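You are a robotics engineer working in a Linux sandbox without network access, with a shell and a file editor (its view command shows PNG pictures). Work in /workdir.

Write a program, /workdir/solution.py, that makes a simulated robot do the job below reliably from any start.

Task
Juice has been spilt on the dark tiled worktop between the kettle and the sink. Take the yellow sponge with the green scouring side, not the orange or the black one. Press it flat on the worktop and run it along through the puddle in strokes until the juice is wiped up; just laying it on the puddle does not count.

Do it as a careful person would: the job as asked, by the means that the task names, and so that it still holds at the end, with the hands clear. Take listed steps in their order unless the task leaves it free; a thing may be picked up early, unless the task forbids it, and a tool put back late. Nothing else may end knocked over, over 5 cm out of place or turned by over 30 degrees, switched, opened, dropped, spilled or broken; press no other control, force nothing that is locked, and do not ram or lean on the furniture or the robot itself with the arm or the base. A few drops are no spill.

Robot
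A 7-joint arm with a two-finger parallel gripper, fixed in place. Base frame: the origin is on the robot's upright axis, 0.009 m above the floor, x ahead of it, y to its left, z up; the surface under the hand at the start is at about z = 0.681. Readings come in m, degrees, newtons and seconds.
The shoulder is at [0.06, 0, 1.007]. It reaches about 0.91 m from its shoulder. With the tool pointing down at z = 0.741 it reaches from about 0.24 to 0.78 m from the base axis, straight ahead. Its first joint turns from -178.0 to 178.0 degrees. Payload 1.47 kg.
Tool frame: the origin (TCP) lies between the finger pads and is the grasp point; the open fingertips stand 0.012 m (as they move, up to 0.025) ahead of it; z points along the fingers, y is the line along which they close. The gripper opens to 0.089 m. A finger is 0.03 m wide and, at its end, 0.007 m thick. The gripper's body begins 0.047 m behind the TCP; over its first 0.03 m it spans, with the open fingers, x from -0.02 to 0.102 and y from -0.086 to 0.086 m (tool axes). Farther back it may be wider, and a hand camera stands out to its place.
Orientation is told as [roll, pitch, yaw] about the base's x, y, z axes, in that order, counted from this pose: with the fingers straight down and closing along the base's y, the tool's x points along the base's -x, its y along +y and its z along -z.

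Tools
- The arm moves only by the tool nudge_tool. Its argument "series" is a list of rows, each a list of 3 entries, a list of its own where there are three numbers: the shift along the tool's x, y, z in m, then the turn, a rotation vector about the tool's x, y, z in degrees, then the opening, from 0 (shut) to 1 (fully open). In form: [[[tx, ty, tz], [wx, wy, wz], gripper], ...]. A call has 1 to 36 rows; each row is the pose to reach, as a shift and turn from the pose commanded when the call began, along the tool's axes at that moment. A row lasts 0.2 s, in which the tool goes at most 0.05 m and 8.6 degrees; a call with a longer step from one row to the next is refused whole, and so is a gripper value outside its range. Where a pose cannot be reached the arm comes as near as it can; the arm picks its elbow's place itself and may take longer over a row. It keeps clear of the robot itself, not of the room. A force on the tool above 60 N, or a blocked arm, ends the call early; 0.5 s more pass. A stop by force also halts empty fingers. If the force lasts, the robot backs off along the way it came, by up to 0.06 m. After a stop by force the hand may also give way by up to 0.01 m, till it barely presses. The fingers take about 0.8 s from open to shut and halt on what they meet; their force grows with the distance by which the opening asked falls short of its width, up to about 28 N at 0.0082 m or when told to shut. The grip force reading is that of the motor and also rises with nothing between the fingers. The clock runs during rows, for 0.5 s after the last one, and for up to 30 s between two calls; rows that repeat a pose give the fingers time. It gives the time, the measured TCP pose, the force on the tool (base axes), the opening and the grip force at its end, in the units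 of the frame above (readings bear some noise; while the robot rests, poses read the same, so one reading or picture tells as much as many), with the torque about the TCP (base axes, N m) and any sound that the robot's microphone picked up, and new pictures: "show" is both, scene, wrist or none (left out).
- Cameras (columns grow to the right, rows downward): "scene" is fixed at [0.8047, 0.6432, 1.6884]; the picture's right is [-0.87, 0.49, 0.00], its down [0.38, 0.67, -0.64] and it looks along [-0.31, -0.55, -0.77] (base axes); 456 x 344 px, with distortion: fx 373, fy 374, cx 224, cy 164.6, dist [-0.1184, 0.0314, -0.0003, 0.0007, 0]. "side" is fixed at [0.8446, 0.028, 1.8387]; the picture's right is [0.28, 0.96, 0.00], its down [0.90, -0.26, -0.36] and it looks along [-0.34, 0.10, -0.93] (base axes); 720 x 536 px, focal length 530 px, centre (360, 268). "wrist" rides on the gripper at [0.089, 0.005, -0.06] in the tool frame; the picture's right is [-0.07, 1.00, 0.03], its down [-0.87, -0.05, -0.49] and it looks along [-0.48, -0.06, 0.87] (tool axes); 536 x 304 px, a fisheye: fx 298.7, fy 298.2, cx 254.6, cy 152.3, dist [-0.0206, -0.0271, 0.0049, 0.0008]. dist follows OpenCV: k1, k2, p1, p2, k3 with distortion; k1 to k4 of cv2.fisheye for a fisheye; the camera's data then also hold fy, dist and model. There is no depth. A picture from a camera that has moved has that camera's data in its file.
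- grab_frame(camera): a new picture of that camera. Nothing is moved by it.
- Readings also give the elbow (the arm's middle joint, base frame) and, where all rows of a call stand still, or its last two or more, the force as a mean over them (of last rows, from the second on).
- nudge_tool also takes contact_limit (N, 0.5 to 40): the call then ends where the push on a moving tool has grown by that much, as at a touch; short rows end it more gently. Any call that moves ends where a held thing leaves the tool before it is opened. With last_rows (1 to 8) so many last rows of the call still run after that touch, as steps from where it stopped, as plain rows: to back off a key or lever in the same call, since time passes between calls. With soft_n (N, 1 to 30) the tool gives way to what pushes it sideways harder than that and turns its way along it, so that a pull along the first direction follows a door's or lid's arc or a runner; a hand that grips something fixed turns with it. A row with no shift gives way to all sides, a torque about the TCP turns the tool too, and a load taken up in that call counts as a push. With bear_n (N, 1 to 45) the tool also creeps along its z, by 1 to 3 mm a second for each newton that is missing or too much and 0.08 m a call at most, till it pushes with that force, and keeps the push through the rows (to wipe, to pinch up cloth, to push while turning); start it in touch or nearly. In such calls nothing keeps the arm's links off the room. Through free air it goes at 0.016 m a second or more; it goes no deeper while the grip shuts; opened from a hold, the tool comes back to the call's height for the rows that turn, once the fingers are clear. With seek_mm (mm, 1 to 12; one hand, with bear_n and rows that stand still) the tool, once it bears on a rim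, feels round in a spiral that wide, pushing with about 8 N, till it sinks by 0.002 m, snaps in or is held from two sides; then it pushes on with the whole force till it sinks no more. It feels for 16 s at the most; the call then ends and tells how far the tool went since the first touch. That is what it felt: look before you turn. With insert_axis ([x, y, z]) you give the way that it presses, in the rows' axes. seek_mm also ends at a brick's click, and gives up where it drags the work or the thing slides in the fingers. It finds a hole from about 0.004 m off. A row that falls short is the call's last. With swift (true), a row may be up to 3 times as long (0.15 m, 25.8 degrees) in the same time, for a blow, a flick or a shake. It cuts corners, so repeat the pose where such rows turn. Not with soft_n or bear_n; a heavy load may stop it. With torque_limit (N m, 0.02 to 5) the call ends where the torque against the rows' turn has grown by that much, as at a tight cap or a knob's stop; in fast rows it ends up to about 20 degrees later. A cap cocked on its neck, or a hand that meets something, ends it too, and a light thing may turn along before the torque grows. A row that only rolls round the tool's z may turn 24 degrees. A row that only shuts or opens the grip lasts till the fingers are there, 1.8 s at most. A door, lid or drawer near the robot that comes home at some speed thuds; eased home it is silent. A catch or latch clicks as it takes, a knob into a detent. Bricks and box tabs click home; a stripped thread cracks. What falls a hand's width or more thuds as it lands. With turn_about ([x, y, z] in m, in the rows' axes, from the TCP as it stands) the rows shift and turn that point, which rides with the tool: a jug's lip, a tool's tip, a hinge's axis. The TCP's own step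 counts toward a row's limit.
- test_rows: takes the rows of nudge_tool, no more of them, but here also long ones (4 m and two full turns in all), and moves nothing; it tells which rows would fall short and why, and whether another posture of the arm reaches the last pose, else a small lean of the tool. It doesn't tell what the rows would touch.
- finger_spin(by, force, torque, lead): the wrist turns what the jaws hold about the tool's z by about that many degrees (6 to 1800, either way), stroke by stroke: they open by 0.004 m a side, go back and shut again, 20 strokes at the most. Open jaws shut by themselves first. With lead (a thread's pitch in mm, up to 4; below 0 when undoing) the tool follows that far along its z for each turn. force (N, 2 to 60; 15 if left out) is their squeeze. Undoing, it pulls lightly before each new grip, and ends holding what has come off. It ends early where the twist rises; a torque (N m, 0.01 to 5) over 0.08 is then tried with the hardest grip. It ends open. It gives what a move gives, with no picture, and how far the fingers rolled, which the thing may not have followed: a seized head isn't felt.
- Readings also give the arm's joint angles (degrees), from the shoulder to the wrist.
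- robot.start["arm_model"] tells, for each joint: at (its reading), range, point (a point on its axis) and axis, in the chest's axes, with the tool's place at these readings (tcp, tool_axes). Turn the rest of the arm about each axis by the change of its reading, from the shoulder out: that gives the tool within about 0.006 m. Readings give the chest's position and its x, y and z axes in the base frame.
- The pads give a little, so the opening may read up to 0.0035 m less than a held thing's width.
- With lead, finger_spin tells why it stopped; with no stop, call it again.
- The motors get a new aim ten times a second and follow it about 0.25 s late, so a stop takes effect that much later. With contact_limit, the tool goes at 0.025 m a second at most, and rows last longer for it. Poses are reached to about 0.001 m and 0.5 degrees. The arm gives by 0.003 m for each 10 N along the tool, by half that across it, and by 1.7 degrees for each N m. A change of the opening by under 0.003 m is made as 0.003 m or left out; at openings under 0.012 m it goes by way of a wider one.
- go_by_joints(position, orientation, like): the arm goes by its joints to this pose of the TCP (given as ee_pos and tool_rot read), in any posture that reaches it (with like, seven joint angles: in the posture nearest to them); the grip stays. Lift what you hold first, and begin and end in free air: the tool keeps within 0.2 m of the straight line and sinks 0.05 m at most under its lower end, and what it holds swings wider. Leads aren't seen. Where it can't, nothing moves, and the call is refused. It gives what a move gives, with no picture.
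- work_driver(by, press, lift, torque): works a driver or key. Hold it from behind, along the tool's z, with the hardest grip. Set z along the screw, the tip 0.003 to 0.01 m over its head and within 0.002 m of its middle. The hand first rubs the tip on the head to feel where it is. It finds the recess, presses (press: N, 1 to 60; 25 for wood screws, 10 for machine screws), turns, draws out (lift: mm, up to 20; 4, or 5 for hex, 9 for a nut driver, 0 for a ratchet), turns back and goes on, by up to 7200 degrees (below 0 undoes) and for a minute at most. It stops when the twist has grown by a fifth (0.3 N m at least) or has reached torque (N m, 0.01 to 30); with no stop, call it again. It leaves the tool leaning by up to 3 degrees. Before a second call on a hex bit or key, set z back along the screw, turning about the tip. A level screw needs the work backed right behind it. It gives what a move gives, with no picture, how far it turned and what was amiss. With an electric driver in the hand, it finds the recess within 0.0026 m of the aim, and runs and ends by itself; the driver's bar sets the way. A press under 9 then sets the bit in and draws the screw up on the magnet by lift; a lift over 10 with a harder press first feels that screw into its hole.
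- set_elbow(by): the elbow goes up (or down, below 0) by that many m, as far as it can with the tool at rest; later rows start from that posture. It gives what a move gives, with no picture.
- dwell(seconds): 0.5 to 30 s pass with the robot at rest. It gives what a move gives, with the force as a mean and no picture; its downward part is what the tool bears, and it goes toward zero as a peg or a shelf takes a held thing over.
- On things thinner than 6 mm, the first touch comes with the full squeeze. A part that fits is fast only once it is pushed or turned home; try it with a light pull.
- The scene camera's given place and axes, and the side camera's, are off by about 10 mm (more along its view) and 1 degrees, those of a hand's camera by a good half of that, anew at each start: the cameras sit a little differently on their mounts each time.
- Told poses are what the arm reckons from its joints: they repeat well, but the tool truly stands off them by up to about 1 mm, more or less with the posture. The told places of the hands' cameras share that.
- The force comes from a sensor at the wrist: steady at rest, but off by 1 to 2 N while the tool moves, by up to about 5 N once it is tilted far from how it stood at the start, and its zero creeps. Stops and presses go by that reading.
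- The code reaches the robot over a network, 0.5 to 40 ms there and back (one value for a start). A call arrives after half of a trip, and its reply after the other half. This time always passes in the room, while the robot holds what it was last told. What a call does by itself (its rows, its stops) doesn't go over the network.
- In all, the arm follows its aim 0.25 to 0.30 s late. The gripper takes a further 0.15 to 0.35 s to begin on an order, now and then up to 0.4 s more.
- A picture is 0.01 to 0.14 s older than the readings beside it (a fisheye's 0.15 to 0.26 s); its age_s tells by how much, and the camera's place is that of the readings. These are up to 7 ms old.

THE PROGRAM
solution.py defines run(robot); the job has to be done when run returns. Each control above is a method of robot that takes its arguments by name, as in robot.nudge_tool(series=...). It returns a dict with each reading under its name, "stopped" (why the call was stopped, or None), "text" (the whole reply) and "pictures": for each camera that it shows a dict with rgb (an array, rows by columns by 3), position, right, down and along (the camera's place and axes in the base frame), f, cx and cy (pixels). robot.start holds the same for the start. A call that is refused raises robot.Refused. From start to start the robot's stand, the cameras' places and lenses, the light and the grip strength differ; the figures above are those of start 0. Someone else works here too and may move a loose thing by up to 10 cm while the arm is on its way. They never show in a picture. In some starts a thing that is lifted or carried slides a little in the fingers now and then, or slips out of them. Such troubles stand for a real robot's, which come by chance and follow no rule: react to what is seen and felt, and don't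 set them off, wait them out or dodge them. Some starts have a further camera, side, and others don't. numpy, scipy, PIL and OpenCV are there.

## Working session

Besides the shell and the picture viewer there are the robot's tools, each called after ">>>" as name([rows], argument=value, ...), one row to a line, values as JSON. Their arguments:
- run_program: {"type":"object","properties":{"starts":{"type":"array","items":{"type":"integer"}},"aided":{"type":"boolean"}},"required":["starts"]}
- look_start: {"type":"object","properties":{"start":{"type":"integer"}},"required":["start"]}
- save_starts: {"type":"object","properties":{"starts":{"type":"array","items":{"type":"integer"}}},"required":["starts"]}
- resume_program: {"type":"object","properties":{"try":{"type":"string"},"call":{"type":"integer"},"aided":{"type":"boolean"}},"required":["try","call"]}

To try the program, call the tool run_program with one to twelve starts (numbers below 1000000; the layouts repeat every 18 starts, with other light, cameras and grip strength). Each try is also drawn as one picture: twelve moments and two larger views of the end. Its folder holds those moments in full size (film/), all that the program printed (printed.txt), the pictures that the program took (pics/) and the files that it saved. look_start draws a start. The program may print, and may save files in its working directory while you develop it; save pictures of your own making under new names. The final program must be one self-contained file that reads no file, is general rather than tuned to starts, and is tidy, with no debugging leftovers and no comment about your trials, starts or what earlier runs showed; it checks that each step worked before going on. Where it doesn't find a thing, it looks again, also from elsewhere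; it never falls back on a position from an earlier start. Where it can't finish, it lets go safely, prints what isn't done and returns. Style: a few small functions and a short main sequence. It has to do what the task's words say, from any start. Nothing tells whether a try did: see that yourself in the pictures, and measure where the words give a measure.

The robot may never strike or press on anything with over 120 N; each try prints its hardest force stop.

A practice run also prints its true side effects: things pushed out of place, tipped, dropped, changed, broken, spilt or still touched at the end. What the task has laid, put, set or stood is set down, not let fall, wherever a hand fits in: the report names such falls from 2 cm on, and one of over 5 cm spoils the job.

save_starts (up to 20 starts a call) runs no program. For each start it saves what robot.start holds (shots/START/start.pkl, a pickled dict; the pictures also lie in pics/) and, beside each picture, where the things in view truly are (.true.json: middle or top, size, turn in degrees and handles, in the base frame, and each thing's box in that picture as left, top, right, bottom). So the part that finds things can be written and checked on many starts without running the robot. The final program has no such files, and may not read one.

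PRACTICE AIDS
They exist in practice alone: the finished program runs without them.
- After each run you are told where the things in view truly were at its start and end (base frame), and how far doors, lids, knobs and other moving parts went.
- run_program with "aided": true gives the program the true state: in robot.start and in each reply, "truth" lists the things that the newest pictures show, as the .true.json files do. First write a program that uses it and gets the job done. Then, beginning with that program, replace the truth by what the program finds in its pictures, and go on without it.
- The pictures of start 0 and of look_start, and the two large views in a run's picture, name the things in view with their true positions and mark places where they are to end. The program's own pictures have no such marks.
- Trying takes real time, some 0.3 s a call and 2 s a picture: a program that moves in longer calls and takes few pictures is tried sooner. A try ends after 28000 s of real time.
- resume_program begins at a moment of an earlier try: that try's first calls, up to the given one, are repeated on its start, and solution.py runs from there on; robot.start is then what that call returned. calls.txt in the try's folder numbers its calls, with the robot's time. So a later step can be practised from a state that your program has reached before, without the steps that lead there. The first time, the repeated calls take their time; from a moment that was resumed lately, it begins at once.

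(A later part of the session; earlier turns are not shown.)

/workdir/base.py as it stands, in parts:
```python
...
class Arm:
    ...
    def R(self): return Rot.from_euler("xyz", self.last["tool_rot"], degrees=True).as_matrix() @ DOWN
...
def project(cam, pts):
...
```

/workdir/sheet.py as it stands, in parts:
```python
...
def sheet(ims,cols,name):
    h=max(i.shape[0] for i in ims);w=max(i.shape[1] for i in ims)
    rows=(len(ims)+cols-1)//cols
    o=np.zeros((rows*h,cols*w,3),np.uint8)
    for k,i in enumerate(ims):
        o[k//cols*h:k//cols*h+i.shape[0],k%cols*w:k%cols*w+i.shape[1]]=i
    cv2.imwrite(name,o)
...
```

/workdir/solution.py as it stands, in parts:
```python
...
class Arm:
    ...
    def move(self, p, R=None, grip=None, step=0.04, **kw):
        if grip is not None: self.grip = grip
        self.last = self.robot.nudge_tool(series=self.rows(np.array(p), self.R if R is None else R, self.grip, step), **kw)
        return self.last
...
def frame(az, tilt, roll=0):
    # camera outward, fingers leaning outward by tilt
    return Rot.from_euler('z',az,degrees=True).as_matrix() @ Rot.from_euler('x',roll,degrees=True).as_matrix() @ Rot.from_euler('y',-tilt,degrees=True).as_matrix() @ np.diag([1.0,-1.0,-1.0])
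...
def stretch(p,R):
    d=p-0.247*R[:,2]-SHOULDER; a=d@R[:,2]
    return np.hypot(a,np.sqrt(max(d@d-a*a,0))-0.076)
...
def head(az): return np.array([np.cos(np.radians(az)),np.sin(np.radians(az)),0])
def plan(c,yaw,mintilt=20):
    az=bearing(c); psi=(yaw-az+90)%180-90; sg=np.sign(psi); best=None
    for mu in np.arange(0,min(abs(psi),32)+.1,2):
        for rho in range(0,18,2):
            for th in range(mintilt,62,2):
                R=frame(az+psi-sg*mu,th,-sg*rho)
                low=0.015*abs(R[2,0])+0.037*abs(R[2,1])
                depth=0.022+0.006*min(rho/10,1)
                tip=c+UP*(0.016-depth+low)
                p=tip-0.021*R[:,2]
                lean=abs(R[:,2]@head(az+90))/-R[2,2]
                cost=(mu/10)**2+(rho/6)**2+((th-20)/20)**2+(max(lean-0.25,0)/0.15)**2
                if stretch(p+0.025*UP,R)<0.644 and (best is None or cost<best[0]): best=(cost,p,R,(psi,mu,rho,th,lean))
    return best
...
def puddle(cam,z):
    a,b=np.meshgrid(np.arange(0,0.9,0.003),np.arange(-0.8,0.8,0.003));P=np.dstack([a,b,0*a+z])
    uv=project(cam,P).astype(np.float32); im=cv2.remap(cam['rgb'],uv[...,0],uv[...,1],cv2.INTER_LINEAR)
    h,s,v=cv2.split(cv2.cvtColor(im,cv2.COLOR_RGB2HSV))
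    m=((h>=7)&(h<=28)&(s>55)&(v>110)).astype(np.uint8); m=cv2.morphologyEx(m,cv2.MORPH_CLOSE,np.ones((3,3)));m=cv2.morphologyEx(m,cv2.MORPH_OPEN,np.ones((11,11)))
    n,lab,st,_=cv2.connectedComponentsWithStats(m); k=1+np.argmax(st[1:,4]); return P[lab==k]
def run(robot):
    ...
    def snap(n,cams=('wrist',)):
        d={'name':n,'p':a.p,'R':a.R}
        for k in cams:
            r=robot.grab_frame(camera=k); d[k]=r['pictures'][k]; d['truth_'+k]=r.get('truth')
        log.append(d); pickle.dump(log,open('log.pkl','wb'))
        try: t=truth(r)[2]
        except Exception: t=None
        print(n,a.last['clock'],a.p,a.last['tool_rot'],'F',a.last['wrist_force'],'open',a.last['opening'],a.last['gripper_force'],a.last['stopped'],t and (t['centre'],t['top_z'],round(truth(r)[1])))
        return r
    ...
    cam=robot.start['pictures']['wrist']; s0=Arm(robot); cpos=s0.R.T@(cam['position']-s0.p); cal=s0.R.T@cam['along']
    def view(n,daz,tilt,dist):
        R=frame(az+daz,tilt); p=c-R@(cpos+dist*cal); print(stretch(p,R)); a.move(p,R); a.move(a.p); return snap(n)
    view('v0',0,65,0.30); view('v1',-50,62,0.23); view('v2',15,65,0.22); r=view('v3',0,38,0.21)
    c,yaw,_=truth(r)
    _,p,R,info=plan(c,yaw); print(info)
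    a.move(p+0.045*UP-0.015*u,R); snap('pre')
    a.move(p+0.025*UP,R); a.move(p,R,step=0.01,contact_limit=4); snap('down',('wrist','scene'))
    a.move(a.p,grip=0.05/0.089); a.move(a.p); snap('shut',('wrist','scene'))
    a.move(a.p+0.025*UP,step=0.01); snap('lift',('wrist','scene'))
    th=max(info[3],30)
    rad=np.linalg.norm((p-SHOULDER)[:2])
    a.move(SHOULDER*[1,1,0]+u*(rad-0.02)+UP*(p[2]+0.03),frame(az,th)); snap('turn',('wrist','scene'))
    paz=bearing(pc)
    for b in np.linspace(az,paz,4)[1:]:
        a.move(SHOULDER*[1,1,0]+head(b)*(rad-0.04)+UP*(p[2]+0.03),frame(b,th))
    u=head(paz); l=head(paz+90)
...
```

>>> run_program(starts=[4,3,6], aided=true)

```text
start 4: the program crashed; ended at 0 s after 0 calls; force stops 0; side effects: sponge yellow was laid on the spill, not wiped over it; picture: runs/004_start4/film.png
truly, at the start (base frame, m): sponge middle [0.473, -0.725, 0.929]; tap spout middle [0.277, -0.747, 1.139], turned to -14.0 degrees (shut 0.0, open 60.0); hot tap lever middle [0.373, -0.765, 0.961], turned to 0.0 degrees (shut 0.0, open 90.0)
truly, at the end (base frame, m): sponge middle [0.473, -0.725, 0.929]; tap spout middle [0.277, -0.747, 1.139], turned to -14.0 degrees (shut 0.0, open 60.0); hot tap lever middle [0.373, -0.765, 0.961], turned to 0.0 degrees (shut 0.0, open 90.0)
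truly, parts that move: tap spout turns from 0 (shut) to 60 (open) degrees: -14 at the start, -14 to -14 on the way, -14 at the end; hot tap lever turns from 0 (shut) to 90 (open) degrees: 0 at the start, 0 to 0 on the way, 0 at the end
Traceback (most recent call last):
  File "solution.py", line 82, in run
    pud=puddle(robot.start['pictures']['scene'],z0); pc=pud.mean(0); print('puddle',pc,len(pud))
  File "solution.py", line 69, in puddle
    n,lab,st,_=cv2.connectedComponentsWithStats(m); k=1+np.argmax(st[1:,4]); return P[lab==k]
                                                        ~~~~~~~~~^^^^^^^^^^
ValueError: attempt to get argmax of an empty sequence

start 3: the program ran to its end; ended at 53 s after 67 calls; force stops 0; side effects: sponge yellow was laid on the spill, not wiped over it; picture: runs/004_start3/film.png
truly, at the start (base frame, m): sponge middle [0.491, -0.704, 0.943]; teaspoon middle [0.494, -0.095, 0.745], turned -53.0 degrees; teaspoon middle [0.533, -0.064, 0.745], turned -53.0 degrees
truly, at the end (base frame, m): sponge middle [0.491, -0.704, 0.943]; china cupboard right drawer middle [0.643, -0.042, 0.767], slid to 0.0749 (shut 0.0, open 0.39)
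truly, parts that move: tap spout turns from 0 (shut) to 60 (open) degrees: -14 at the start, -14 to -14 on the way, -14 at the end; hot tap lever turns from 0 (shut) to 90 (open) degrees: 0 at the start, 0 to 0 on the way, 0 at the end; cold tap lever turns from 0 (shut) to 90 (open) degrees: 0 at the start, 0 to 0 on the way, 0 at the end; soap dispenser pump slides from 0 (shut) to 13 (open) mm: -0 at the start, -0 to -0 on the way, -0 at the end; china cupboard right drawer slides from 0 (shut) to 390 (open) mm: 74.9 at the start, 74.9 to 74.9 on the way, 74.9 at the end
np.float64(0.4247487973285302))
pre 18.5 [ 0.4515 -0.6453  1.0306] [-3.5, 52.3, 123.4] F [1.3, 1.1, 1.8] open 0.0888 0.0 None ([0.491, -0.704, 0.943], 0.959, 48)
down 19.9 [ 0.4524 -0.645   1.026 ] [-4.7, 51.7, 120.4] F [1.1, 1.0, 1.8] open 0.0888 0.1 None ([0.491, -0.704, 0.943], 0.959, 48)
shut 22.0 [ 0.4523 -0.6451  1.026 ] [-4.7, 51.7, 120.4] F [1.1, 1.0, 1.8] open 0.05 0.0 None ([0.491, -0.704, 0.943], 0.959, 48)
lift 22.8 [ 0.4525 -0.6446  1.0285] [-4.7, 51.8, 120.4] F [1.1, 1.0, 1.8] open 0.05 0.0 None ([0.491, -0.704, 0.943], 0.959, 48)
turn 23.5 [ 0.4522 -0.6447  1.0284] [-4.7, 51.8, 120.4] F [1.2, 0.9, 1.9] open 0.05 0.1 None ([0.491, -0.704, 0.943], 0.959, 48)
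over 28.9 [ 0.7078 -0.2405  0.9545] [0.0, 36.1, 160.0] F [-0.5, 0.3, 1.0] open 0.05 0.1 None ([0.491, -0.704, 0.943], 0.959, 48)
touch 31.1 [ 0.7079 -0.2406  0.9228] [0.0, 36.1, 159.9] F [-0.3, 0.1, 1.7] open 0.05 0.2 stopped in row 8: the force on the tool changed by as much as was asked; the commanded pose now lies on the row's line, as far along as the tool got ([0.491, -0.704, 0.943], 0.959, 48)
[ 0.7078 -0.2406  0.9227] [0.2 0.2 3.3]
[ 0.7077 -0.2406  0.9227] [0.2 0.4 5.9]
[ 0.7077 -0.2407  0.9227] [-0.1  0.4  8.5]
press 33.3 [ 0.7077 -0.2407  0.9227] [0.0, 36.5, 160.0] F [-0.6, 0.7, 9.5] open 0.05 0.7 None ([0.491, -0.704, 0.943], 0.959, 48)
s0 35.2 [ 0.58   -0.193   0.9226] [0.0, 36.9, 160.0] F [3.7, -1.6, 8.3] open 0.05 0.1 None ([0.491, -0.704, 0.943], 0.959, 48)
s1 36.4 [ 0.5894 -0.1563  0.9226] [0.4, 36.4, 159.9] F [-2.5, -2.3, 8.3] open 0.0504 1.7 None ([0.491, -0.704, 0.943], 0.959, 48)
s2 38.3 [ 0.713  -0.1964  0.9224] [-0.1, 36.0, 159.9] F [-5.2, 2.1, 9.7] open 0.0508 2.2 None ([0.491, -0.704, 0.943], 0.959, 48)
s3 41.3 [ 0.6872 -0.2761  0.9232] [0.1, 36.3, 160.0] F [-0.3, -1.1, 10.2] open 0.0452 2.5 None ([0.491, -0.704, 0.943], 0.959, 48)
s4 43.2 [ 0.5676 -0.2305  0.9226] [0.0, 36.7, 160.0] F [4.0, -2.3, 9.1] open 0.05 0.2 None ([0.491, -0.704, 0.943], 0.959, 48)
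s5 44.2 [ 0.5746 -0.1949  0.9224] [0.6, 36.4, 160.1] F [-1.5, -3.5, 8.8] open 0.0508 1.6 None ([0.491, -0.704, 0.943], 0.959, 48)
s6 46.1 [ 0.6991 -0.2334  0.9224] [0.0, 35.8, 160.0] F [-5.4, 1.7, 10.5] open 0.0508 2.3 None ([0.491, -0.704, 0.943], 0.959, 48)
up 47.2 [ 0.7003 -0.2338  0.9565] [0.1, 35.9, 160.0] F [-0.3, 0.1, 0.8] open 0.0496 0.0 None ([0.491, -0.704, 0.943], 0.959, 48)
end 53.3 [ 0.6287 -0.2072  1.0226] [0.0, 36.1, 160.0] F [-0.5, 0.2, 1.2] open 0.0888 0.0 None ([0.491, -0.704, 0.943], 0.959, 48)

start 6: the program ran to its end; ended at 65 s after 68 calls; force stops 0; side effects: tap spout was changed; sponge yellow was laid on the spill, not wiped over it; picture: runs/004_start6/film.png
truly, at the start (base frame, m): sponge middle [0.632, -0.577, 0.931]
truly, at the end (base frame, m): sponge middle [0.632, -0.577, 0.931]; china cupboard right drawer middle [0.702, 0.108, 0.755], slid to 0.0461 (shut 0.0, open 0.39)
truly, parts that move: tap spout turns from 0 (shut) to 60 (open) degrees: -14 at the start, -39.3 to -14 on the way, -39.3 at the end; hot tap lever turns from 0 (shut) to 90 (open) degrees: 0 at the start, 0 to 0 on the way, 0 at the end; cold tap lever turns from 0 (shut) to 90 (open) degrees: 0 at the start, 0 to 0 on the way, 0 at the end; soap dispenser pump slides from 0 (shut) to 13 (open) mm: -0 at the start, -0 to -0 on the way, -0 at the end; china cupboard right drawer slides from 0 (shut) to 390 (open) mm: 46.1 at the start, 46.1 to 46.1 on the way, 46.1 at the end
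forearm on something outside); the commanded pose is now the measured one ([0.632, -0.577, 0.931], 0.947, 21)
shut 25.9 [ 0.5657 -0.5191  1.0114] [3.8, 45.8, 155.1] F [-0.2, -0.4, 0.4] open 0.0499 0.1 None ([0.632, -0.577, 0.931], 0.947, 21)
lift 27.1 [ 0.5655 -0.519   1.0363] [3.8, 45.9, 155.1] F [0.2, -0.2, 0.4] open 0.0499 0.1 None ([0.632, -0.577, 0.931], 0.947, 21)
turn 29.0 [ 0.5793 -0.5246  1.0176] [1.2, 40.8, 146.0] F [0.3, -0.4, 0.0] open 0.0499 0.0 stopped in row 3: the arm was blocked (forearm on something outside); the commanded pose is now the measured one ([0.632, -0.577, 0.931], 0.947, 21)
over 35.8 [ 0.7709 -0.0444  0.9424] [0.0, 34.0, 176.6] F [-0.4, 0.3, -0.1] open 0.0499 0.0 None ([0.632, -0.577, 0.931], 0.947, 21)
touch 38.0 [ 0.771  -0.0444  0.9109] [0.0, 34.0, 176.6] F [-0.8, -0.1, 0.9] open 0.0499 0.2 stopped in row 8: the force on the tool changed by as much as was asked; the commanded pose now lies on the row's line, as far along as the tool got ([0.632, -0.577, 0.931], 0.947, 21)
[ 0.7711 -0.0443  0.9109] [-0.4 -0.4  3. ]
[ 0.7711 -0.0443  0.9109] [-1.8 -0.7  5.6]
[ 0.7711 -0.0442  0.9108] [-2.6 -0.6  7.8]
[ 0.7712 -0.0441  0.9108] [-3.9 -1.  10.2]
press 41.1 [ 0.7712 -0.0441  0.9108] [0.0, 34.4, 176.6] F [-4.3, -0.7, 10.1] open 0.0508 1.7 None ([0.632, -0.577, 0.931], 0.947, 21)
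s0 43.3 [ 0.6364 -0.0348  0.9109] [0.0, 35.1, 176.7] F [5.6, -0.4, 11.1] open 0.0505 0.5 None ([0.632, -0.577, 0.931], 0.947, 21)
s1 45.0 [0.6332 0.0033 0.9108] [0.6, 34.9, 176.8] F [2.8, -3.1, 10.3] open 0.0508 1.7 None ([0.632, -0.577, 0.931], 0.947, 21)
s2 47.7 [7.597e-01 3.000e-04 9.077e-01] [0.1, 34.4, 176.6] F [-2.3, -0.6, 8.2] open 0.0487 2.0 None ([0.632, -0.577, 0.931], 0.947, 21)
s3 49.9 [ 0.7604 -0.0802  0.9108] [-0.5, 34.7, 176.5] F [-2.2, 2.4, 11.5] open 0.0508 1.5 None ([0.632, -0.577, 0.931], 0.947, 21)
s4 51.8 [ 0.6325 -0.0776  0.9109] [0.0, 35.2, 176.6] F [5.9, -0.6, 10.5] open 0.0499 1.0 None ([0.632, -0.577, 0.931], 0.947, 21)
s5 53.8 [ 0.6294 -0.035   0.911 ] [0.6, 34.8, 176.9] F [2.0, -0.2, 11.6] open 0.0496 1.2 None ([0.632, -0.577, 0.931], 0.947, 21)
s6 55.8 [ 0.7576 -0.0403  0.9059] [0.3, 34.2, 176.6] F [-4.4, 0.2, 7.0] open 0.0481 1.8 None ([0.632, -0.577, 0.931], 0.947, 21)
up 58.1 [ 0.759  -0.0408  0.9415] [0.3, 34.0, 176.6] F [0.3, -0.1, 0.0] open 0.0496 0.1 None ([0.632, -0.577, 0.931], 0.947, 21)
end 64.5 [ 0.751  -0.0415  1.0106] [0.3, 34.0, 176.6] F [-0.5, -0.2, 0.2] open 0.0887 0.0 None ([0.632, -0.577, 0.931], 0.947, 21)
```

```bash
cd /workdir; for s in 3 6; do head -14 runs/004_start$s/printed.txt | cut -c1-260; grep -i -n "short\|stopped" runs/004_start$s/calls.txt | cut -c1-300 | head; done; head -12 runs/004_start3/calls.txt | cut -c1-200
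```

```text
puddle [ 0.64367553 -0.21669377  0.895     ] 1316
0.4519001469244999
v0 7.8 [ 0.4328 -0.5826  1.0918] [-0.6, 65.2, 120.7] F [1.7, 1.4, 2.2] open 0.0888 0.0 None ([0.491, -0.704, 0.943], 0.959, 48)
0.6200228987065758
v1 10.6 [ 0.5309 -0.619   1.0363] [-0.1, 62.2, 71.5] F [3.3, 2.1, 1.5] open 0.0888 0.1 None ([0.491, -0.704, 0.943], 0.959, 48)
0.4852395943202439
v2 15.2 [ 0.4296 -0.6327  1.0233] [0.3, 64.7, 136.4] F [0.9, 0.9, 1.8] open 0.0888 0.0 None ([0.491, -0.704, 0.943], 0.959, 48)
0.597261663666395
v3 17.2 [ 0.4499 -0.6433  1.0333] [-1.2, 53.1, 128.9] F [0.9, 0.7, 1.7] open 0.0888 0.1 None ([0.491, -0.704, 0.943], 0.959, 48)
(np.float64(-73.32078837574835), np.float64(24.0), 12, 36, np.float64(0.4247487973285302))
pre 18.5 [ 0.4515 -0.6453  1.0306] [-3.5, 52.3, 123.4] F [1.3, 1.1, 1.8] open 0.0888 0.0 None ([0.491, -0.704, 0.943], 0.959, 48)
down 19.9 [ 0.4524 -0.645   1.026 ] [-4.7, 51.7, 120.4] F [1.1, 1.0, 1.8] open 0.0888 0.1 None ([0.491, -0.704, 0.943], 0.959, 48)
shut 22.0 [ 0.4523 -0.6451  1.026 ] [-4.7, 51.7, 120.4] F [1.1, 1.0, 1.8] open 0.05 0.0 None ([0.491, -0.704, 0.943], 0.959, 48)
lift 22.8 [ 0.4525 -0.6446  1.0285] [-4.7, 51.8, 120.4] F [1.1, 1.0, 1.8] open 0.05 0.0 None ([0.491, -0.704, 0.943], 0.959, 48)
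puddle [ 0.70134448 -0.03889893  0.883     ] 1405
0.3975114953055372
v0 8.4 [ 0.4933 -0.4759  1.061 ] [-0.5, 65.0, 134.4] F [-0.1, -0.4, 0.2] open 0.0887 0.2 None ([0.632, -0.577, 0.931], 0.947, 21)
0.5631384447766229
v1 12.9 [ 0.6209 -0.4527  1.0122] [-0.4, 62.2, 84.3] F [0.2, -0.2, -0.2] open 0.0887 0.1 None ([0.632, -0.577, 0.931], 0.947, 21)
0.4564985581431735
v2 17.7 [ 0.5166 -0.5358  0.9985] [-0.3, 65.1, 149.5] F [0.0, 0.1, 0.7] open 0.0887 0.0 None ([0.632, -0.577, 0.931], 0.947, 21)
0.5546430887905213
v3 19.8 [ 0.543  -0.5375  1.0135] [-1.4, 48.1, 140.0] F [0.2, -0.4, 0.2] open 0.0887 0.1 None ([0.632, -0.577, 0.931], 0.947, 21)
(np.float64(66.69706364588899), np.float64(18.0), 8, 34, np.float64(0.41892838612140965))
pre 20.7 [ 0.5488 -0.5369  1.0143] [-0.1, 47.8, 143.2] F [0.3, 0.0, 0.3] open 0.0887 0.0 stopped in row 2: the arm was blocked; the commanded pose is now the measured one ([0.632, -0.577, 0.931], 0.947, 21)
down 23.6 [ 0.5656 -0.5189  1.0114] [3.8, 45.8, 155.1] F [-0.1, -0.3, 0.3] open 0.0887 0.1 stopped in row 2: the arm was blocked (forearm on something outside); the commanded pose is now the measured one ([0.632, -0.577, 0.931], 0.947, 21)
shut 25.9 [ 0.5657 -0.5191  1.0114] [3.8, 45.8, 155.1] F [-0.2, -0.4, 0.4] open 0.0499 0.1 None ([0.632, -0.577, 0.931], 0.947, 21)
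lift 27.1 [ 0.5655 -0.519   1.0363] [3.8, 45.9, 155.1] F [0.2, -0.2, 0.4] open 0.0499 0.1 None ([0.632, -0.577, 0.931], 0.947, 21)
1 1.0 s nudge_tool
2 4.8 s go_by_joints
3 7.0 s nudge_tool
4 7.8 s nudge_tool
5 7.8 s grab_frame
6 9.8 s nudge_tool
7 10.6 s nudge_tool
8 10.6 s grab_frame
9 13.7 s nudge_tool
10 15.2 s nudge_tool
11 15.2 s grab_frame
12 16.5 s nudge_tool
```

View /workdir/runs/004_start6/film.png

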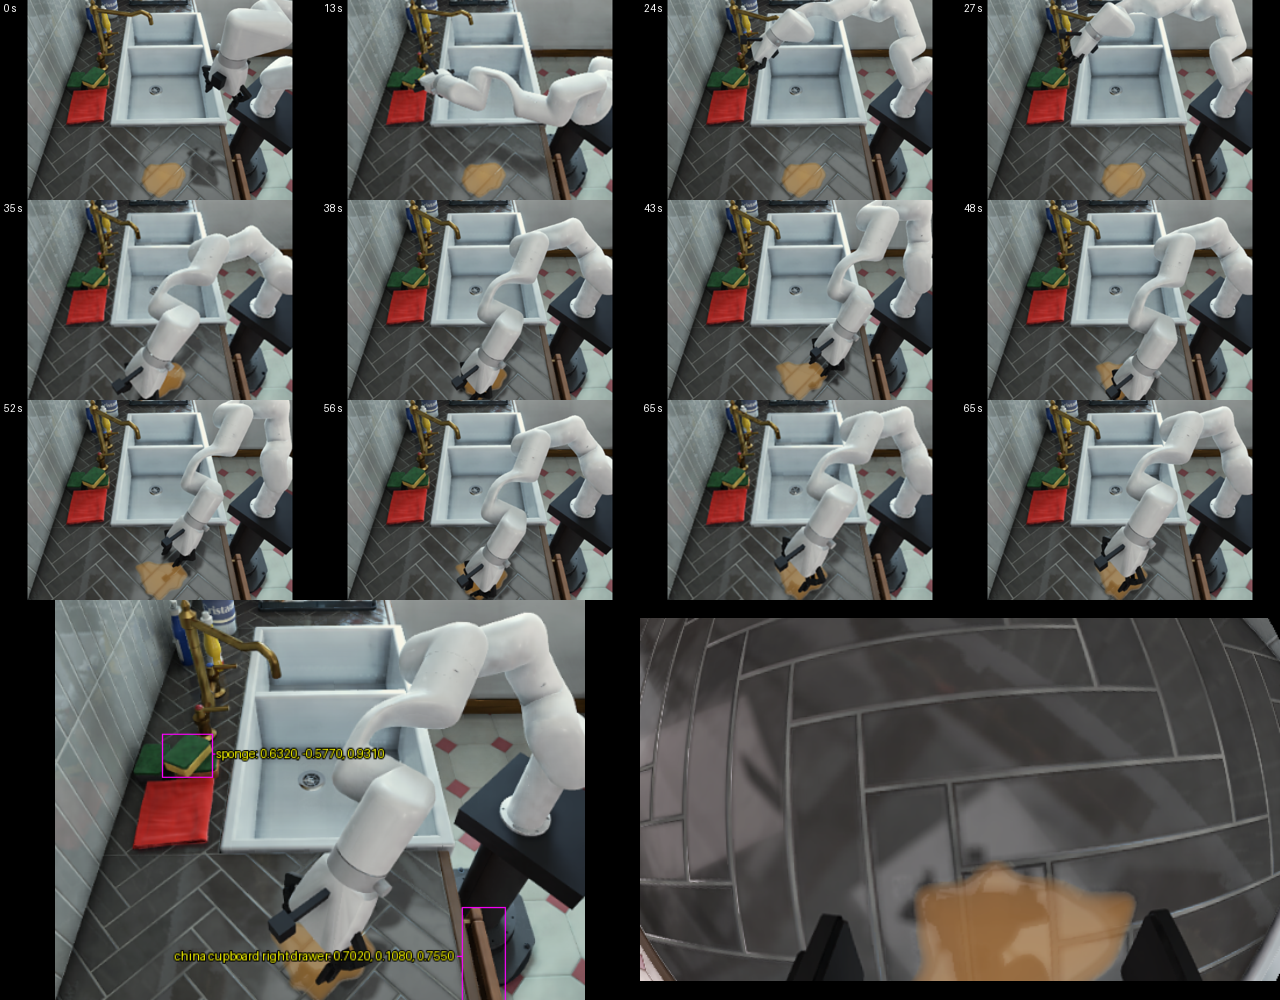

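```bash
cd /workdir; cat > fing.py <<'E'
from base import *
from sheet import sheet
class S: pass
ims=[]
for s in range(12):
    d=pickle.load(open(f'shots/{s}/start.pkl','rb')); r=S(); r.start=d; a=Arm(r); cam=d['pictures']['wrist']
    print(s,np.round(a.R.T@(cam['position']-a.p),4),np.round(a.R.T@cam['along'],3),cam['rgb'].shape,cam['f'],cam['cx'],cam['cy'],np.round(cam['dist'],3))
    im=cv2.resize(cam['rgb'][:,:,::-1],None,fx=3,fy=3,interpolation=cv2.INTER_CUBIC)
    im=(255*(im/255.)**0.6).astype(np.uint8)
    for sg in (1,-1):
        for z in (0.012,):
            P=np.array([[.015,sg*.0445,z],[.015,sg*.0515,z],[-.015,sg*.0515,z],[-.015,sg*.0445,z]])
            uv=project(cam,a.p+P@a.R.T); cv2.polylines(im,[np.round(uv*3+1).astype(np.int32)],True,(0,0,255),1)
    ims.append(np.hstack([im[600:,240:640],im[600:,1000:1400]])[:,:,:])
sheet([cv2.resize(i,None,fx=.7,fy=.7,interpolation=cv2.INTER_AREA) for i in ims],3,'v1.png')
E
python3 fing.py; python3 -c "
import pickle;print(pickle.load(open('shots/4/start.pkl','rb'))['arm_model'])"
```

```text
0 [ 0.0899  0.0048 -0.0615] [-0.482 -0.058  0.874] (304, 536, 3) 298.7 254.6 152.3 [-0.021 -0.027  0.005  0.001]
1 [ 0.0891  0.0032 -0.0587] [-0.587 -0.039  0.809] (304, 536, 3) 299.7 256.8 157.7 [-0.054 -0.023  0.009  0.001]
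2 [ 0.0879 -0.0015 -0.0617] [-0.463  0.053  0.885] (304, 536, 3) 295.2 257.5 151.6 [-0.049 -0.009  0.006  0.001]
3 [ 0.0916 -0.0009 -0.0628] [-0.565  0.051  0.823] (304, 536, 3) 290.6 263.1 152.9 [-0.038 -0.02   0.006  0.001]
4 [ 0.0923  0.0013 -0.0627] [-0.533  0.031  0.846] (304, 536, 3) 286.7 263.7 147.3 [-0.04  -0.017  0.002  0.001]
5 [ 0.0916 -0.0014 -0.0608] [-0.466 -0.006  0.885] (304, 536, 3) 304.6 263.7 146.7 [-0.069 -0.026  0.005  0.002]
6 [ 0.0893 -0.0069 -0.0583] [-0.45 -0.07  0.89] (304, 536, 3) 301.6 257.9 157.5 [-0.058 -0.014  0.008 -0.   ]
7 [ 0.0925  0.0004 -0.0619] [-0.445 -0.06   0.893] (304, 536, 3) 304.1 268.0 157.1 [-0.03  -0.019  0.005  0.001]
8 [ 0.0904  0.0047 -0.0588] [-0.487 -0.004  0.873] (304, 536, 3) 292.8 269.3 148.5 [-0.051 -0.02   0.006  0.002]
9 [ 0.0839  0.0041 -0.0593] [-0.458 -0.045  0.888] (304, 536, 3) 282.7 251.9 152.2 [-0.046 -0.023  0.006  0.001]
10 [ 0.0884 -0.0045 -0.0585] [-0.506  0.057  0.861] (304, 536, 3) 300.1 271.6 150.1 [-0.07  -0.03   0.003  0.001]
11 [ 0.0833  0.0038 -0.0581] [-0.535 -0.035  0.844] (304, 536, 3) 307.7 280.8 160.4 [-0.042 -0.023  0.003 -0.   ]
{'at': [-68.22, -11.07, -2.59, 104.07, -0.46, 87.0, 109.28], 'range': [[-175.0, 175.0], [-116.0, 118.0], [-175.0, 175.0], [-3.0, 181.0], [-175.0, 175.0], [-95.0, 178.0], [-175.0, 175.0]], 'point': [[0.06, 0.0, 0.0], [0.06, 0.0, 0.0], [0.0391, 0.0522, 0.2876], [0.056, 0.0036, 0.2976], [0.1696, -0.3234, 0.357], [0.1696, -0.3234, 0.357], [0.1947, -0.3951, 0.26]], 'axis': [[0.0, 0.0, 1.0], [0.9286, 0.371, 0.0], [-0.0712, 0.1783, 0.9814], [0.9441, 0.3294, 0.0087], [0.3294, -0.9427, -0.0526], [0.944, 0.3299, 0.0006], [0.0005, 0.0005, -1.0]], 'slides': [False, False, False, False, False, False, False], 'tcp': [0.1948, -0.395, 0.1102], 'tool_axes': [[-1.0, 0.0004, -0.0005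], [0.0004, 1.0, 0.0005], [0.0005, 0.0005, -1.0]]}
```

View /workdir/v1.png

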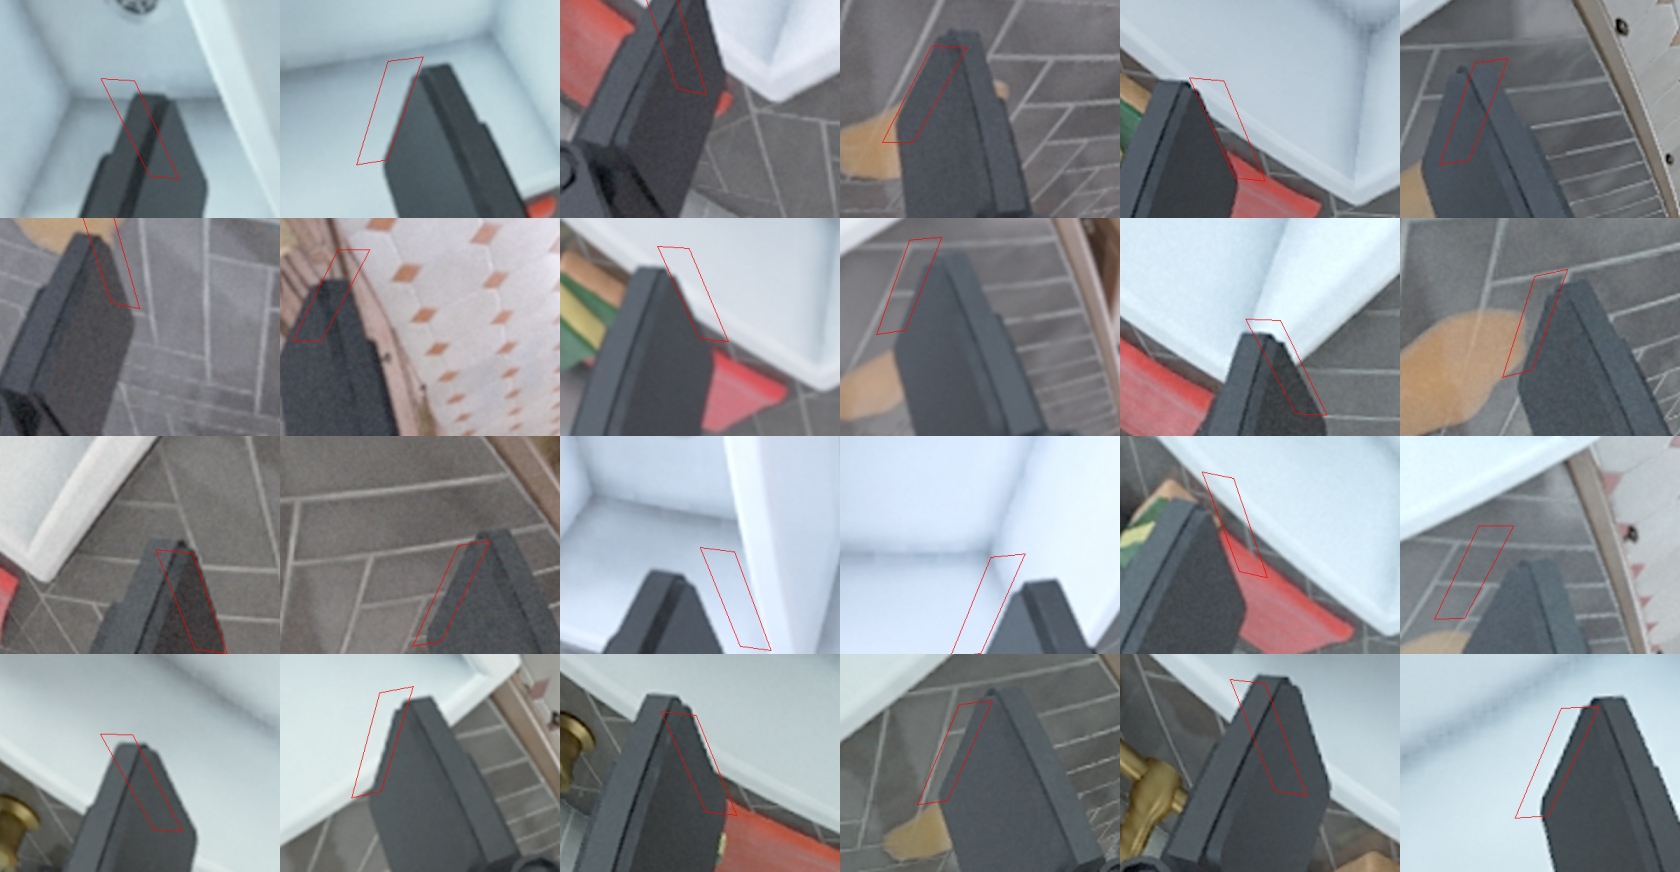

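```bash
cd /workdir; python3 - <<'E'
s=open('solution.py').read()
s=s.replace("""                cost=(mu/10)**2+(rho/6)**2+((th-20)/20)**2+(max(lean-0.25,0)/0.15)**2""","""                cost=(mu/10)**2+(rho/6)**2+((th-20)/20)**2+(lean/0.1)**2""")
s=s.replace("""lean=abs(R[:,2]@head(az+90))/-R[2,2]""","""lean=abs(R[:,2]@head(az+90))""")
s=s.replace("""    m=((h>=7)&(h<=28)&(s>55)&(v>110)).astype(np.uint8);""","""    g=im.astype(float); m=((g[...,0]-g[...,2]>20)&(g[...,1]>0.55*g[...,0])&(g[...,1]>g[...,2]+3)&(v>110)).astype(np.uint8);""")
s=s.replace("""        print(n,a.last['clock'],a.p,a.last['tool_rot'],'F',a.last['wrist_force'],'open',a.last['opening'],a.last['gripper_force'],a.last['stopped'],t and""","""        print(n,a.last['clock'],a.p,np.round(a.last['joint angles']).astype(int),'F',a.last['wrist_force'],'open',a.last['opening'],a.last['gripper_force'],(a.last['stopped'] or '')[:50],'short' in a.last['text'],t and""")
s=s.replace("""    def view(n,daz,tilt,dist):
        R=frame(az+daz,tilt); p=c-R@(cpos+dist*cal); print(stretch(p,R)); a.move(p,R); a.move(a.p); return snap(n)
    view('v0',0,65,0.30); view('v1',-50,62,0.23); view('v2',15,65,0.22); r=view('v3',0,38,0.21)""","""    def view(n,spin,tilt,dist,roll=0):
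        R=frame(az,tilt,roll)@Rot.from_euler('z',spin,degrees=True).as_matrix(); p=c-R[:,2]*dist; print(stretch(p,R)); a.move(p,R); return snap(n)
    view('v0',0,42,0.22); view('v1',-90,42,0.13,-20); view('v2',90,33,0.13); r=view('v3',0,35,0.12)""")
s=s.replace("""    a.move(a.p,grip=0.05/0.089); a.move(a.p); snap""","""    a.move(a.p,grip=0.05/0.089); snap""")
open('solution.py','w').write(s)
E
```

```text
(no output)
```

>>> run_program(starts=[4,3,6], aided=true)

```text
start 4: the program ran to its end; ended at 55 s after 64 calls; force stops 0; side effects: sponge yellow was laid on the spill, not wiped over it; picture: runs/005_start4/film.png
truly, at the start (base frame, m): sponge middle [0.473, -0.725, 0.929]; tap spout middle [0.277, -0.747, 1.139], turned to -14.0 degrees (shut 0.0, open 60.0); hot tap lever middle [0.373, -0.765, 0.961], turned to 0.0 degrees (shut 0.0, open 90.0)
truly, at the end (base frame, m): sponge middle [0.473, -0.725, 0.929]
truly, parts that move: tap spout turns from 0 (shut) to 60 (open) degrees: -14 at the start, -14 to -14 on the way, -14 at the end; hot tap lever turns from 0 (shut) to 90 (open) degrees: 0 at the start, 0 to 0 on the way, 0 at the end; cold tap lever turns from 0 (shut) to 90 (open) degrees: 0 at the start, 0 to 0 on the way, 0 at the end; soap dispenser pump slides from 0 (shut) to 13 (open) mm: -0 at the start, -0 to -0 on the way, -0 at the end
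[0.473, -0.725, 0.929], 0.945, 114)
shut 19.1 [ 0.4448 -0.6536  1.0311] [-106   62   83   78  -85   54 -176] F [0.6, 0.2, 0.6] open 0.0499 0.0  False ([0.473, -0.725, 0.929], 0.945, 114)
lift 20.1 [ 0.445  -0.6531  1.0404] [-106   66   89   77  -90   60 -176] F [0.8, 0.0, 0.2] open 0.0499 0.1  True ([0.473, -0.725, 0.929], 0.945, 114)
turn 20.8 [ 0.445  -0.6532  1.0402] [-106   66   89   77  -90   60 -176] F [1.1, 0.0, 0.5] open 0.0499 0.1  True ([0.473, -0.725, 0.929], 0.945, 114)
over 24.0 [ 0.4464 -0.65    1.0398] [-107   66   89   78  -91   59 -175] F [1.0, -0.1, 0.4] open 0.0499 0.0  True ([0.473, -0.725, 0.929], 0.945, 114)
touch 28.0 [ 0.4457 -0.6504  0.9806] [-108   69   85   83  -96   55 -171] F [1.2, 0.1, 0.5] open 0.0499 0.1  False ([0.473, -0.725, 0.929], 0.945, 114)
[ 0.4459 -0.6505  0.9784] [ 0.1 -0.1 -0.2]
[ 0.4458 -0.6505  0.9764] [0.2 0.  0.2]
[ 0.446  -0.6506  0.9741] [-0.1  0.   0. ]
[ 0.4459 -0.6506  0.9723] [-0.4  0.4  0.2]
[ 0.4461 -0.6505  0.9702] [-0.1  0.4  0.2]
press 31.7 [ 0.4461 -0.6505  0.9702] [-108   70   84   83  -97   54 -170] F [0.9, 0.3, 0.6] open 0.0499 0.1  False ([0.473, -0.725, 0.929], 0.945, 114)
s0 37.1 [ 0.5337 -0.1848  0.9697] [-103   43  106  132  -89   74 -112] F [0.9, 0.3, 0.5] open 0.0499 0.0  False ([0.473, -0.725, 0.929], 0.945, 114)
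s1 38.1 [ 0.5486 -0.1484  0.9704] [ -96   40  104  130  -86   75 -108] F [0.8, -0.4, 0.6] open 0.0499 0.0  False ([0.473, -0.725, 0.929], 0.945, 114)
s2 40.0 [ 0.6696 -0.1948  0.9697] [ -68   46   80  103  -91   75 -117] F [0.9, 0.0, 0.5] open 0.0499 0.1  False ([0.473, -0.725, 0.929], 0.945, 114)
s3 41.6 [ 0.6395 -0.2692  0.9703] [ -80   46   82  106  -92   68 -122] F [1.0, 0.4, 0.4] open 0.0499 0.1  False ([0.473, -0.725, 0.929], 0.945, 114)
s4 43.6 [ 0.5199 -0.2224  0.9699] [-111   42  107  133  -89   68 -116] F [0.8, -0.1, 0.5] open 0.0499 0.1  False ([0.473, -0.725, 0.929], 0.945, 114)
s5 44.5 [ 0.5332 -0.1865  0.9701] [-105   39  106  132  -86   70 -112] F [0.8, -0.1, 0.5] open 0.0499 0.1  False ([0.473, -0.725, 0.929], 0.945, 114)
s6 46.6 [ 0.656  -0.2312  0.97  ] [ -74   44   79  104  -90   70 -119] F [1.0, 0.0, 0.4] open 0.0499 0.1  False ([0.473, -0.725, 0.929], 0.945, 114)
up 47.6 [ 0.6548 -0.2315  1.0106] [ -75   42   83  102  -87   72 -123] F [0.8, -0.1, 0.6] open 0.0499 0.1  False ([0.473, -0.725, 0.929], 0.945, 114)
end 54.9 [ 0.6457 -0.229   1.0503] [ -78   39   87  101  -82   73 -127] F [0.7, 0.1, 0.9] open 0.0888 0.1  False ([0.473, -0.725, 0.929], 0.945, 114)

start 3: the program ran to its end; ended at 54 s after 64 calls; force stops 0; side effects: sponge yellow was laid on the spill, not wiped over it; picture: runs/005_start3/film.png
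truly, at the start (base frame, m): sponge middle [0.491, -0.704, 0.943]; teaspoon middle [0.494, -0.095, 0.745], turned -53.0 degrees; teaspoon middle [0.533, -0.064, 0.745], turned -53.0 degrees
truly, at the end (base frame, m): sponge middle [0.491, -0.704, 0.943]; china cupboard right drawer middle [0.643, -0.042, 0.767], slid to 0.0749 (shut 0.0, open 0.39)
truly, parts that move: tap spout turns from 0 (shut) to 60 (open) degrees: -14 at the start, -14 to -14 on the way, -14 at the end; hot tap lever turns from 0 (shut) to 90 (open) degrees: 0 at the start, 0 to 0 on the way, 0 at the end; cold tap lever turns from 0 (shut) to 90 (open) degrees: 0 at the start, 0 to 0 on the way, 0 at the end; soap dispenser pump slides from 0 (shut) to 13 (open) mm: -0 at the start, -0 to -0 on the way, -0 at the end; china cupboard right drawer slides from 0 (shut) to 390 (open) mm: 74.9 at the start, 74.9 to 74.9 on the way, 74.9 at the end; kettle switch turns from 0 (shut) to 14 (open) degrees: 0 at the start, 0 to 0 on the way, 0 at the end
90   60 -176] F [1.1, 0.7, 1.5] open 0.0888 0.0  True ([0.491, -0.704, 0.943], 0.959, 48)
shut 17.7 [ 0.4594 -0.6329  1.0465] [-106   66   91   80  -90   60 -176] F [1.2, 0.7, 1.5] open 0.05 0.2  False ([0.491, -0.704, 0.943], 0.959, 48)
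lift 18.5 [ 0.4593 -0.6331  1.0504] [-106   64   90   79  -88   60 -175] F [0.9, 0.1, 1.1] open 0.05 0.1  True ([0.491, -0.704, 0.943], 0.959, 48)
turn 19.3 [ 0.4602 -0.6324  1.0505] [-106   64   90   79  -88   60 -175] F [1.2, 0.6, 1.4] open 0.05 0.1  True ([0.491, -0.704, 0.943], 0.959, 48)
over 22.2 [ 0.459  -0.6322  1.0503] [-107   64   89   80  -89   59 -175] F [1.2, 0.7, 1.7] open 0.05 0.1  True ([0.491, -0.704, 0.943], 0.959, 48)
touch 25.3 [ 0.4593 -0.6325  0.99  ] [-108   66   84   84  -93   54 -170] F [1.3, 0.7, 1.7] open 0.05 0.1  False ([0.491, -0.704, 0.943], 0.959, 48)
[ 0.4592 -0.6325  0.9889] [ 0.2  0.  -0.1]
[ 0.4592 -0.6325  0.9867] [0. 0. 0.]
[ 0.4592 -0.6329  0.9844] [ 0.2 -0.1  0. ]
[ 0.459  -0.6323  0.9821] [0.2 0.1 0. ]
[ 0.4593 -0.6324  0.9799] [ 0.  -0.1  0. ]
press 28.9 [ 0.4593 -0.6324  0.9799] [-108   66   83   85  -94   53 -170] F [1.2, 0.6, 1.7] open 0.05 0.1  False ([0.491, -0.704, 0.943], 0.959, 48)
s0 34.1 [ 0.5762 -0.1922  0.9817] [ -94   42   99  124  -89   72 -116] F [1.2, 0.8, 1.8] open 0.05 0.1  False ([0.491, -0.704, 0.943], 0.959, 48)
s1 35.2 [ 0.5915 -0.1543  0.982 ] [ -87   40   96  121  -86   74 -112] F [1.1, 0.6, 2.1] open 0.05 0.1  False ([0.491, -0.704, 0.943], 0.959, 48)
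s2 37.3 [ 0.7136 -0.2004  0.9808] [ -60   50   76   92  -93   75 -123] F [1.1, 0.7, 1.6] open 0.05 0.0  False ([0.491, -0.704, 0.943], 0.959, 48)
s3 38.7 [ 0.6856 -0.2748  0.9816] [ -71   50   78   95  -93   69 -128] F [1.2, 1.1, 1.9] open 0.05 0.0  False ([0.491, -0.704, 0.943], 0.959, 48)
s4 40.6 [ 0.5645 -0.2294  0.9809] [-101   40   99  124  -89   66 -119] F [1.4, 0.7, 1.5] open 0.05 0.0  False ([0.491, -0.704, 0.943], 0.959, 48)
s5 41.7 [ 0.5778 -0.1921  0.9822] [ -95   38   98  123  -86   68 -116] F [1.2, 0.6, 1.6] open 0.05 0.1  False ([0.491, -0.704, 0.943], 0.959, 48)
s6 43.6 [ 0.7004 -0.2378  0.9811] [ -65   49   76   93  -92   71 -125] F [1.4, 0.9, 2.0] open 0.05 0.1  False ([0.491, -0.704, 0.943], 0.959, 48)
up 45.1 [ 0.6996 -0.2379  1.021 ] [ -65   46   77   91  -88   73 -129] F [1.1, 0.7, 1.5] open 0.05 0.0  False ([0.491, -0.704, 0.943], 0.959, 48)
end 53.7 [ 0.6906 -0.233   1.0614] [ -67   43   81   89  -84   75 -132] F [1.3, 0.6, 1.5] open 0.0888 0.1  False ([0.491, -0.704, 0.943], 0.959, 48)

start 6: the program ran to its end; ended at 58 s after 64 calls; force stops 0; side effects: none; picture: runs/005_start6/film.png
truly, at the start (base frame, m): sponge middle [0.632, -0.577, 0.931]
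truly, at the end (base frame, m): sponge middle [0.863, -0.041, 0.9]; china cupboard right drawer middle [0.702, 0.108, 0.755], slid to 0.0461 (shut 0.0, open 0.39)
truly, parts that move: tap spout turns from 0 (shut) to 60 (open) degrees: -14 at the start, -14 to -11 on the way, -11 at the end; hot tap lever turns from 0 (shut) to 90 (open) degrees: 0 at the start, 0 to 0 on the way, 0 at the end; cold tap lever turns from 0 (shut) to 90 (open) degrees: 0 at the start, 0 to 0 on the way, 0 at the end; soap dispenser pump slides from 0 (shut) to 13 (open) mm: -0 at the start, -0 to -0 on the way, -0 at the end; china cupboard right drawer slides from 0 (shut) to 390 (open) mm: 46.1 at the start, 46.1 to 46.1 on the way, 46.1 at the end
 74  79  40 -69  67 -40] F [0.4, -0.3, -0.2] open 0.0887 0.0  False ([0.632, -0.577, 0.931], 0.947, 21)
shut 23.2 [ 0.6238 -0.572   0.9534] [-70  74  79  40 -69  67 -40] F [0.0, -0.1, 2.2] open 0.0516 4.5  False ([0.634, -0.578, 0.93], 0.948, 15)
lift 24.4 [ 0.624  -0.5717  0.9773] [-67  73  79  34 -68  70 -42] F [-0.5, -0.3, 0.0] open 0.0513 2.3  False ([0.633, -0.58, 0.948], 0.969, 14)
turn 26.4 [ 0.6112 -0.5572  0.9838] [-77  66  76  56 -74  64  25] F [0.2, -0.4, 0.0] open 0.0513 2.4  False ([0.619, -0.566, 0.953], 0.985, -38)
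over 33.9 [ 0.7699 -0.0435  0.9429] [-54  64  81  87 -81  59  38] F [0.0, 0.1, 0.3] open 0.0513 2.5  False ([0.782, -0.045, 0.912], 0.944, 4)
touch 35.3 [ 0.7698 -0.0427  0.932 ] [-54  64  80  87 -82  58  39] F [-0.2, 0.8, 2.5] open 0.0516 3.1 stopped in row 4: the force on the tool changed by False ([0.781, -0.044, 0.907], 0.936, 4)
[ 0.7708 -0.0432  0.9314] [-0.3  1.1  2.2]
[ 0.7707 -0.043   0.9293] [0.1 0.7 2.9]
[ 0.7706 -0.0427  0.928 ] [0.1 0.7 3.4]
[ 0.7703 -0.0434  0.9261] [0.  0.6 3.9]
[ 0.7704 -0.0425  0.9248] [-0.1  0.4  4.4]
press 39.2 [ 0.7704 -0.0425  0.9248] [-54  64  79  88 -82  57  39] F [-0.1, 0.5, 4.7] open 0.0516 3.6  False ([0.782, -0.044, 0.904], 0.929, 3)
s0 41.1 [ 0.6322 -0.0355  0.9249] [-81  56  91 121 -84  52  51] F [1.8, -0.5, 5.3] open 0.0516 4.1  False ([0.646, -0.038, 0.904], 0.931, 7)
s1 42.3 [0.6332 0.0034 0.9247] [-76  54  90 121 -83  53  56] F [-0.1, -2.1, 4.7] open 0.0516 4.6  False ([0.645, -0.001, 0.902], 0.927, 6)
s2 44.3 [7.619e-01 3.000e-04 9.248e-01] [-51  62  78  90 -82  57  44] F [-2.0, -0.5, 4.8] open 0.0516 4.6  False ([0.771, -0.002, 0.904], 0.927, -1)
s3 45.9 [ 0.76   -0.0798  0.9246] [-59  64  80  89 -81  56  36] F [-0.3, 1.6, 3.8] open 0.0516 4.4  False ([0.771, -0.079, 0.905], 0.929, 4)
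s4 47.9 [ 0.6293 -0.0768  0.9248] [-86  56  91 121 -82  51  45] F [2.3, -0.3, 4.7] open 0.0516 4.5  False ([0.643, -0.079, 0.904], 0.931, 6)
s5 49.1 [ 0.6314 -0.0359  0.9244] [-81  55  91 121 -83  52  51] F [-0.2, -2.0, 4.6] open 0.0516 4.0  False ([0.642, -0.04, 0.902], 0.927, 6)
s6 51.1 [ 0.7595 -0.0393  0.9247] [-56  63  79  90 -82  57  41] F [-1.8, 0.2, 4.4] open 0.0516 3.4  False ([0.768, -0.042, 0.903], 0.927, -1)
up 52.0 [ 0.7599 -0.0402  0.9615] [-56  60  81  88 -78  59  38] F [-0.2, -0.1, -0.1] open 0.0508 2.7  False ([0.771, -0.041, 0.93], 0.959, 5)
end 58.1 [ 0.7511 -0.0406  1.0347] [-56  54  85  84 -70  64  34] F [-0.2, -0.4, -0.4] open 0.0887 0.2  False ([0.863, -0.041, 0.9], 0.915, 5)
```

```bash
cd /workdir; for s in 4 6; do head -12 runs/005_start$s/printed.txt | cut -c1-190; done
```

```text
puddle [ 0.59896004 -0.2106034   0.881     ] 1001
0.5140273866476821
v0 6.8 [ 0.4002 -0.5975  1.0929] [-77  14  18  98  -8  27   5] F [0.9, 0.0, 0.5] open 0.0888 0.0  False ([0.473, -0.725, 0.929], 0.945, 114)
0.548868412948603
v1 10.9 [ 0.4596 -0.6324  1.0192] [-68  31  18  84 -54  33 -56] F [0.8, 0.4, -0.1] open 0.0888 0.1  False ([0.473, -0.725, 0.929], 0.945, 114)
0.5985861154874339
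v2 14.5 [ 0.4443 -0.6541  1.0315] [-106   62   83   78  -85   54 -176] F [0.5, -0.2, 0.7] open 0.0888 0.0  True ([0.473, -0.725, 0.929], 0.945, 114)
0.5894710316990931
v3 15.4 [ 0.4448 -0.6536  1.0311] [-106   62   83   78  -85   54 -176] F [0.8, 0.3, 0.4] open 0.0888 0.1  True ([0.473, -0.725, 0.929], 0.945, 114)
(np.float64(-5.965579822273355), np.float64(2.0), 2, 32, np.float64(0.007122130286332624))
pre 16.2 [ 0.4448 -0.6536  1.0311] [-106   62   83   78  -85   54 -176] F [0.8, 0.1, 0.5] open 0.0888 0.1  True ([0.473, -0.725, 0.929], 0.945, 114)
down 17.7 [ 0.4448 -0.6536  1.0311] [-106   62   83   78  -85   54 -176] F [0.8, 0.1, 0.4] open 0.0888 0.0  True ([0.473, -0.725, 0.929], 0.945, 114)
puddle [ 0.70111354 -0.03860296  0.883     ] 1418
0.49516378111886106
v0 6.4 [ 0.5288 -0.4726  1.0939] [-25  10 -22 104   8  25  -5] F [0.8, -1.0, 0.3] open 0.0887 0.0  False ([0.632, -0.577, 0.931], 0.947, 21)
0.5284508173234623
v1 9.7 [ 0.594  -0.4923  1.0226] [-25  26 -19  93 -29  24 -68] F [0.6, -0.7, -0.1] open 0.0887 0.0  False ([0.632, -0.577, 0.931], 0.947, 21)
0.5786238077234611
v2 13.4 [ 0.5863 -0.5156  1.0355] [ -96   64   89   84  -89   58 -176] F [0.0, 0.3, 0.2] open 0.0887 0.0  True ([0.632, -0.577, 0.931], 0.947, 21)
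0.5692688047111429
v3 14.1 [ 0.5867 -0.5156  1.0341] [ -96   64   89   84  -89   58 -176] F [-0.4, -0.4, 0.3] open 0.0887 0.1  True ([0.632, -0.577, 0.931], 0.947, 21)
(np.float64(66.69706364588899), np.float64(16.0), 16, 24, np.float64(0.15523608141926062))
pre 19.2 [ 0.6125 -0.5613  0.9981] [-73  70  82  44 -69  70 -38] F [0.0, -0.2, 0.6] open 0.0887 0.0  False ([0.632, -0.577, 0.931], 0.947, 21)
down 21.6 [ 0.6238 -0.5723  0.9529] [-70  74  79  40 -69  67 -40] F [0.4, -0.3, -0.2] open 0.0887 0.0  False ([0.632, -0.577, 0.931], 0.947, 21)
```

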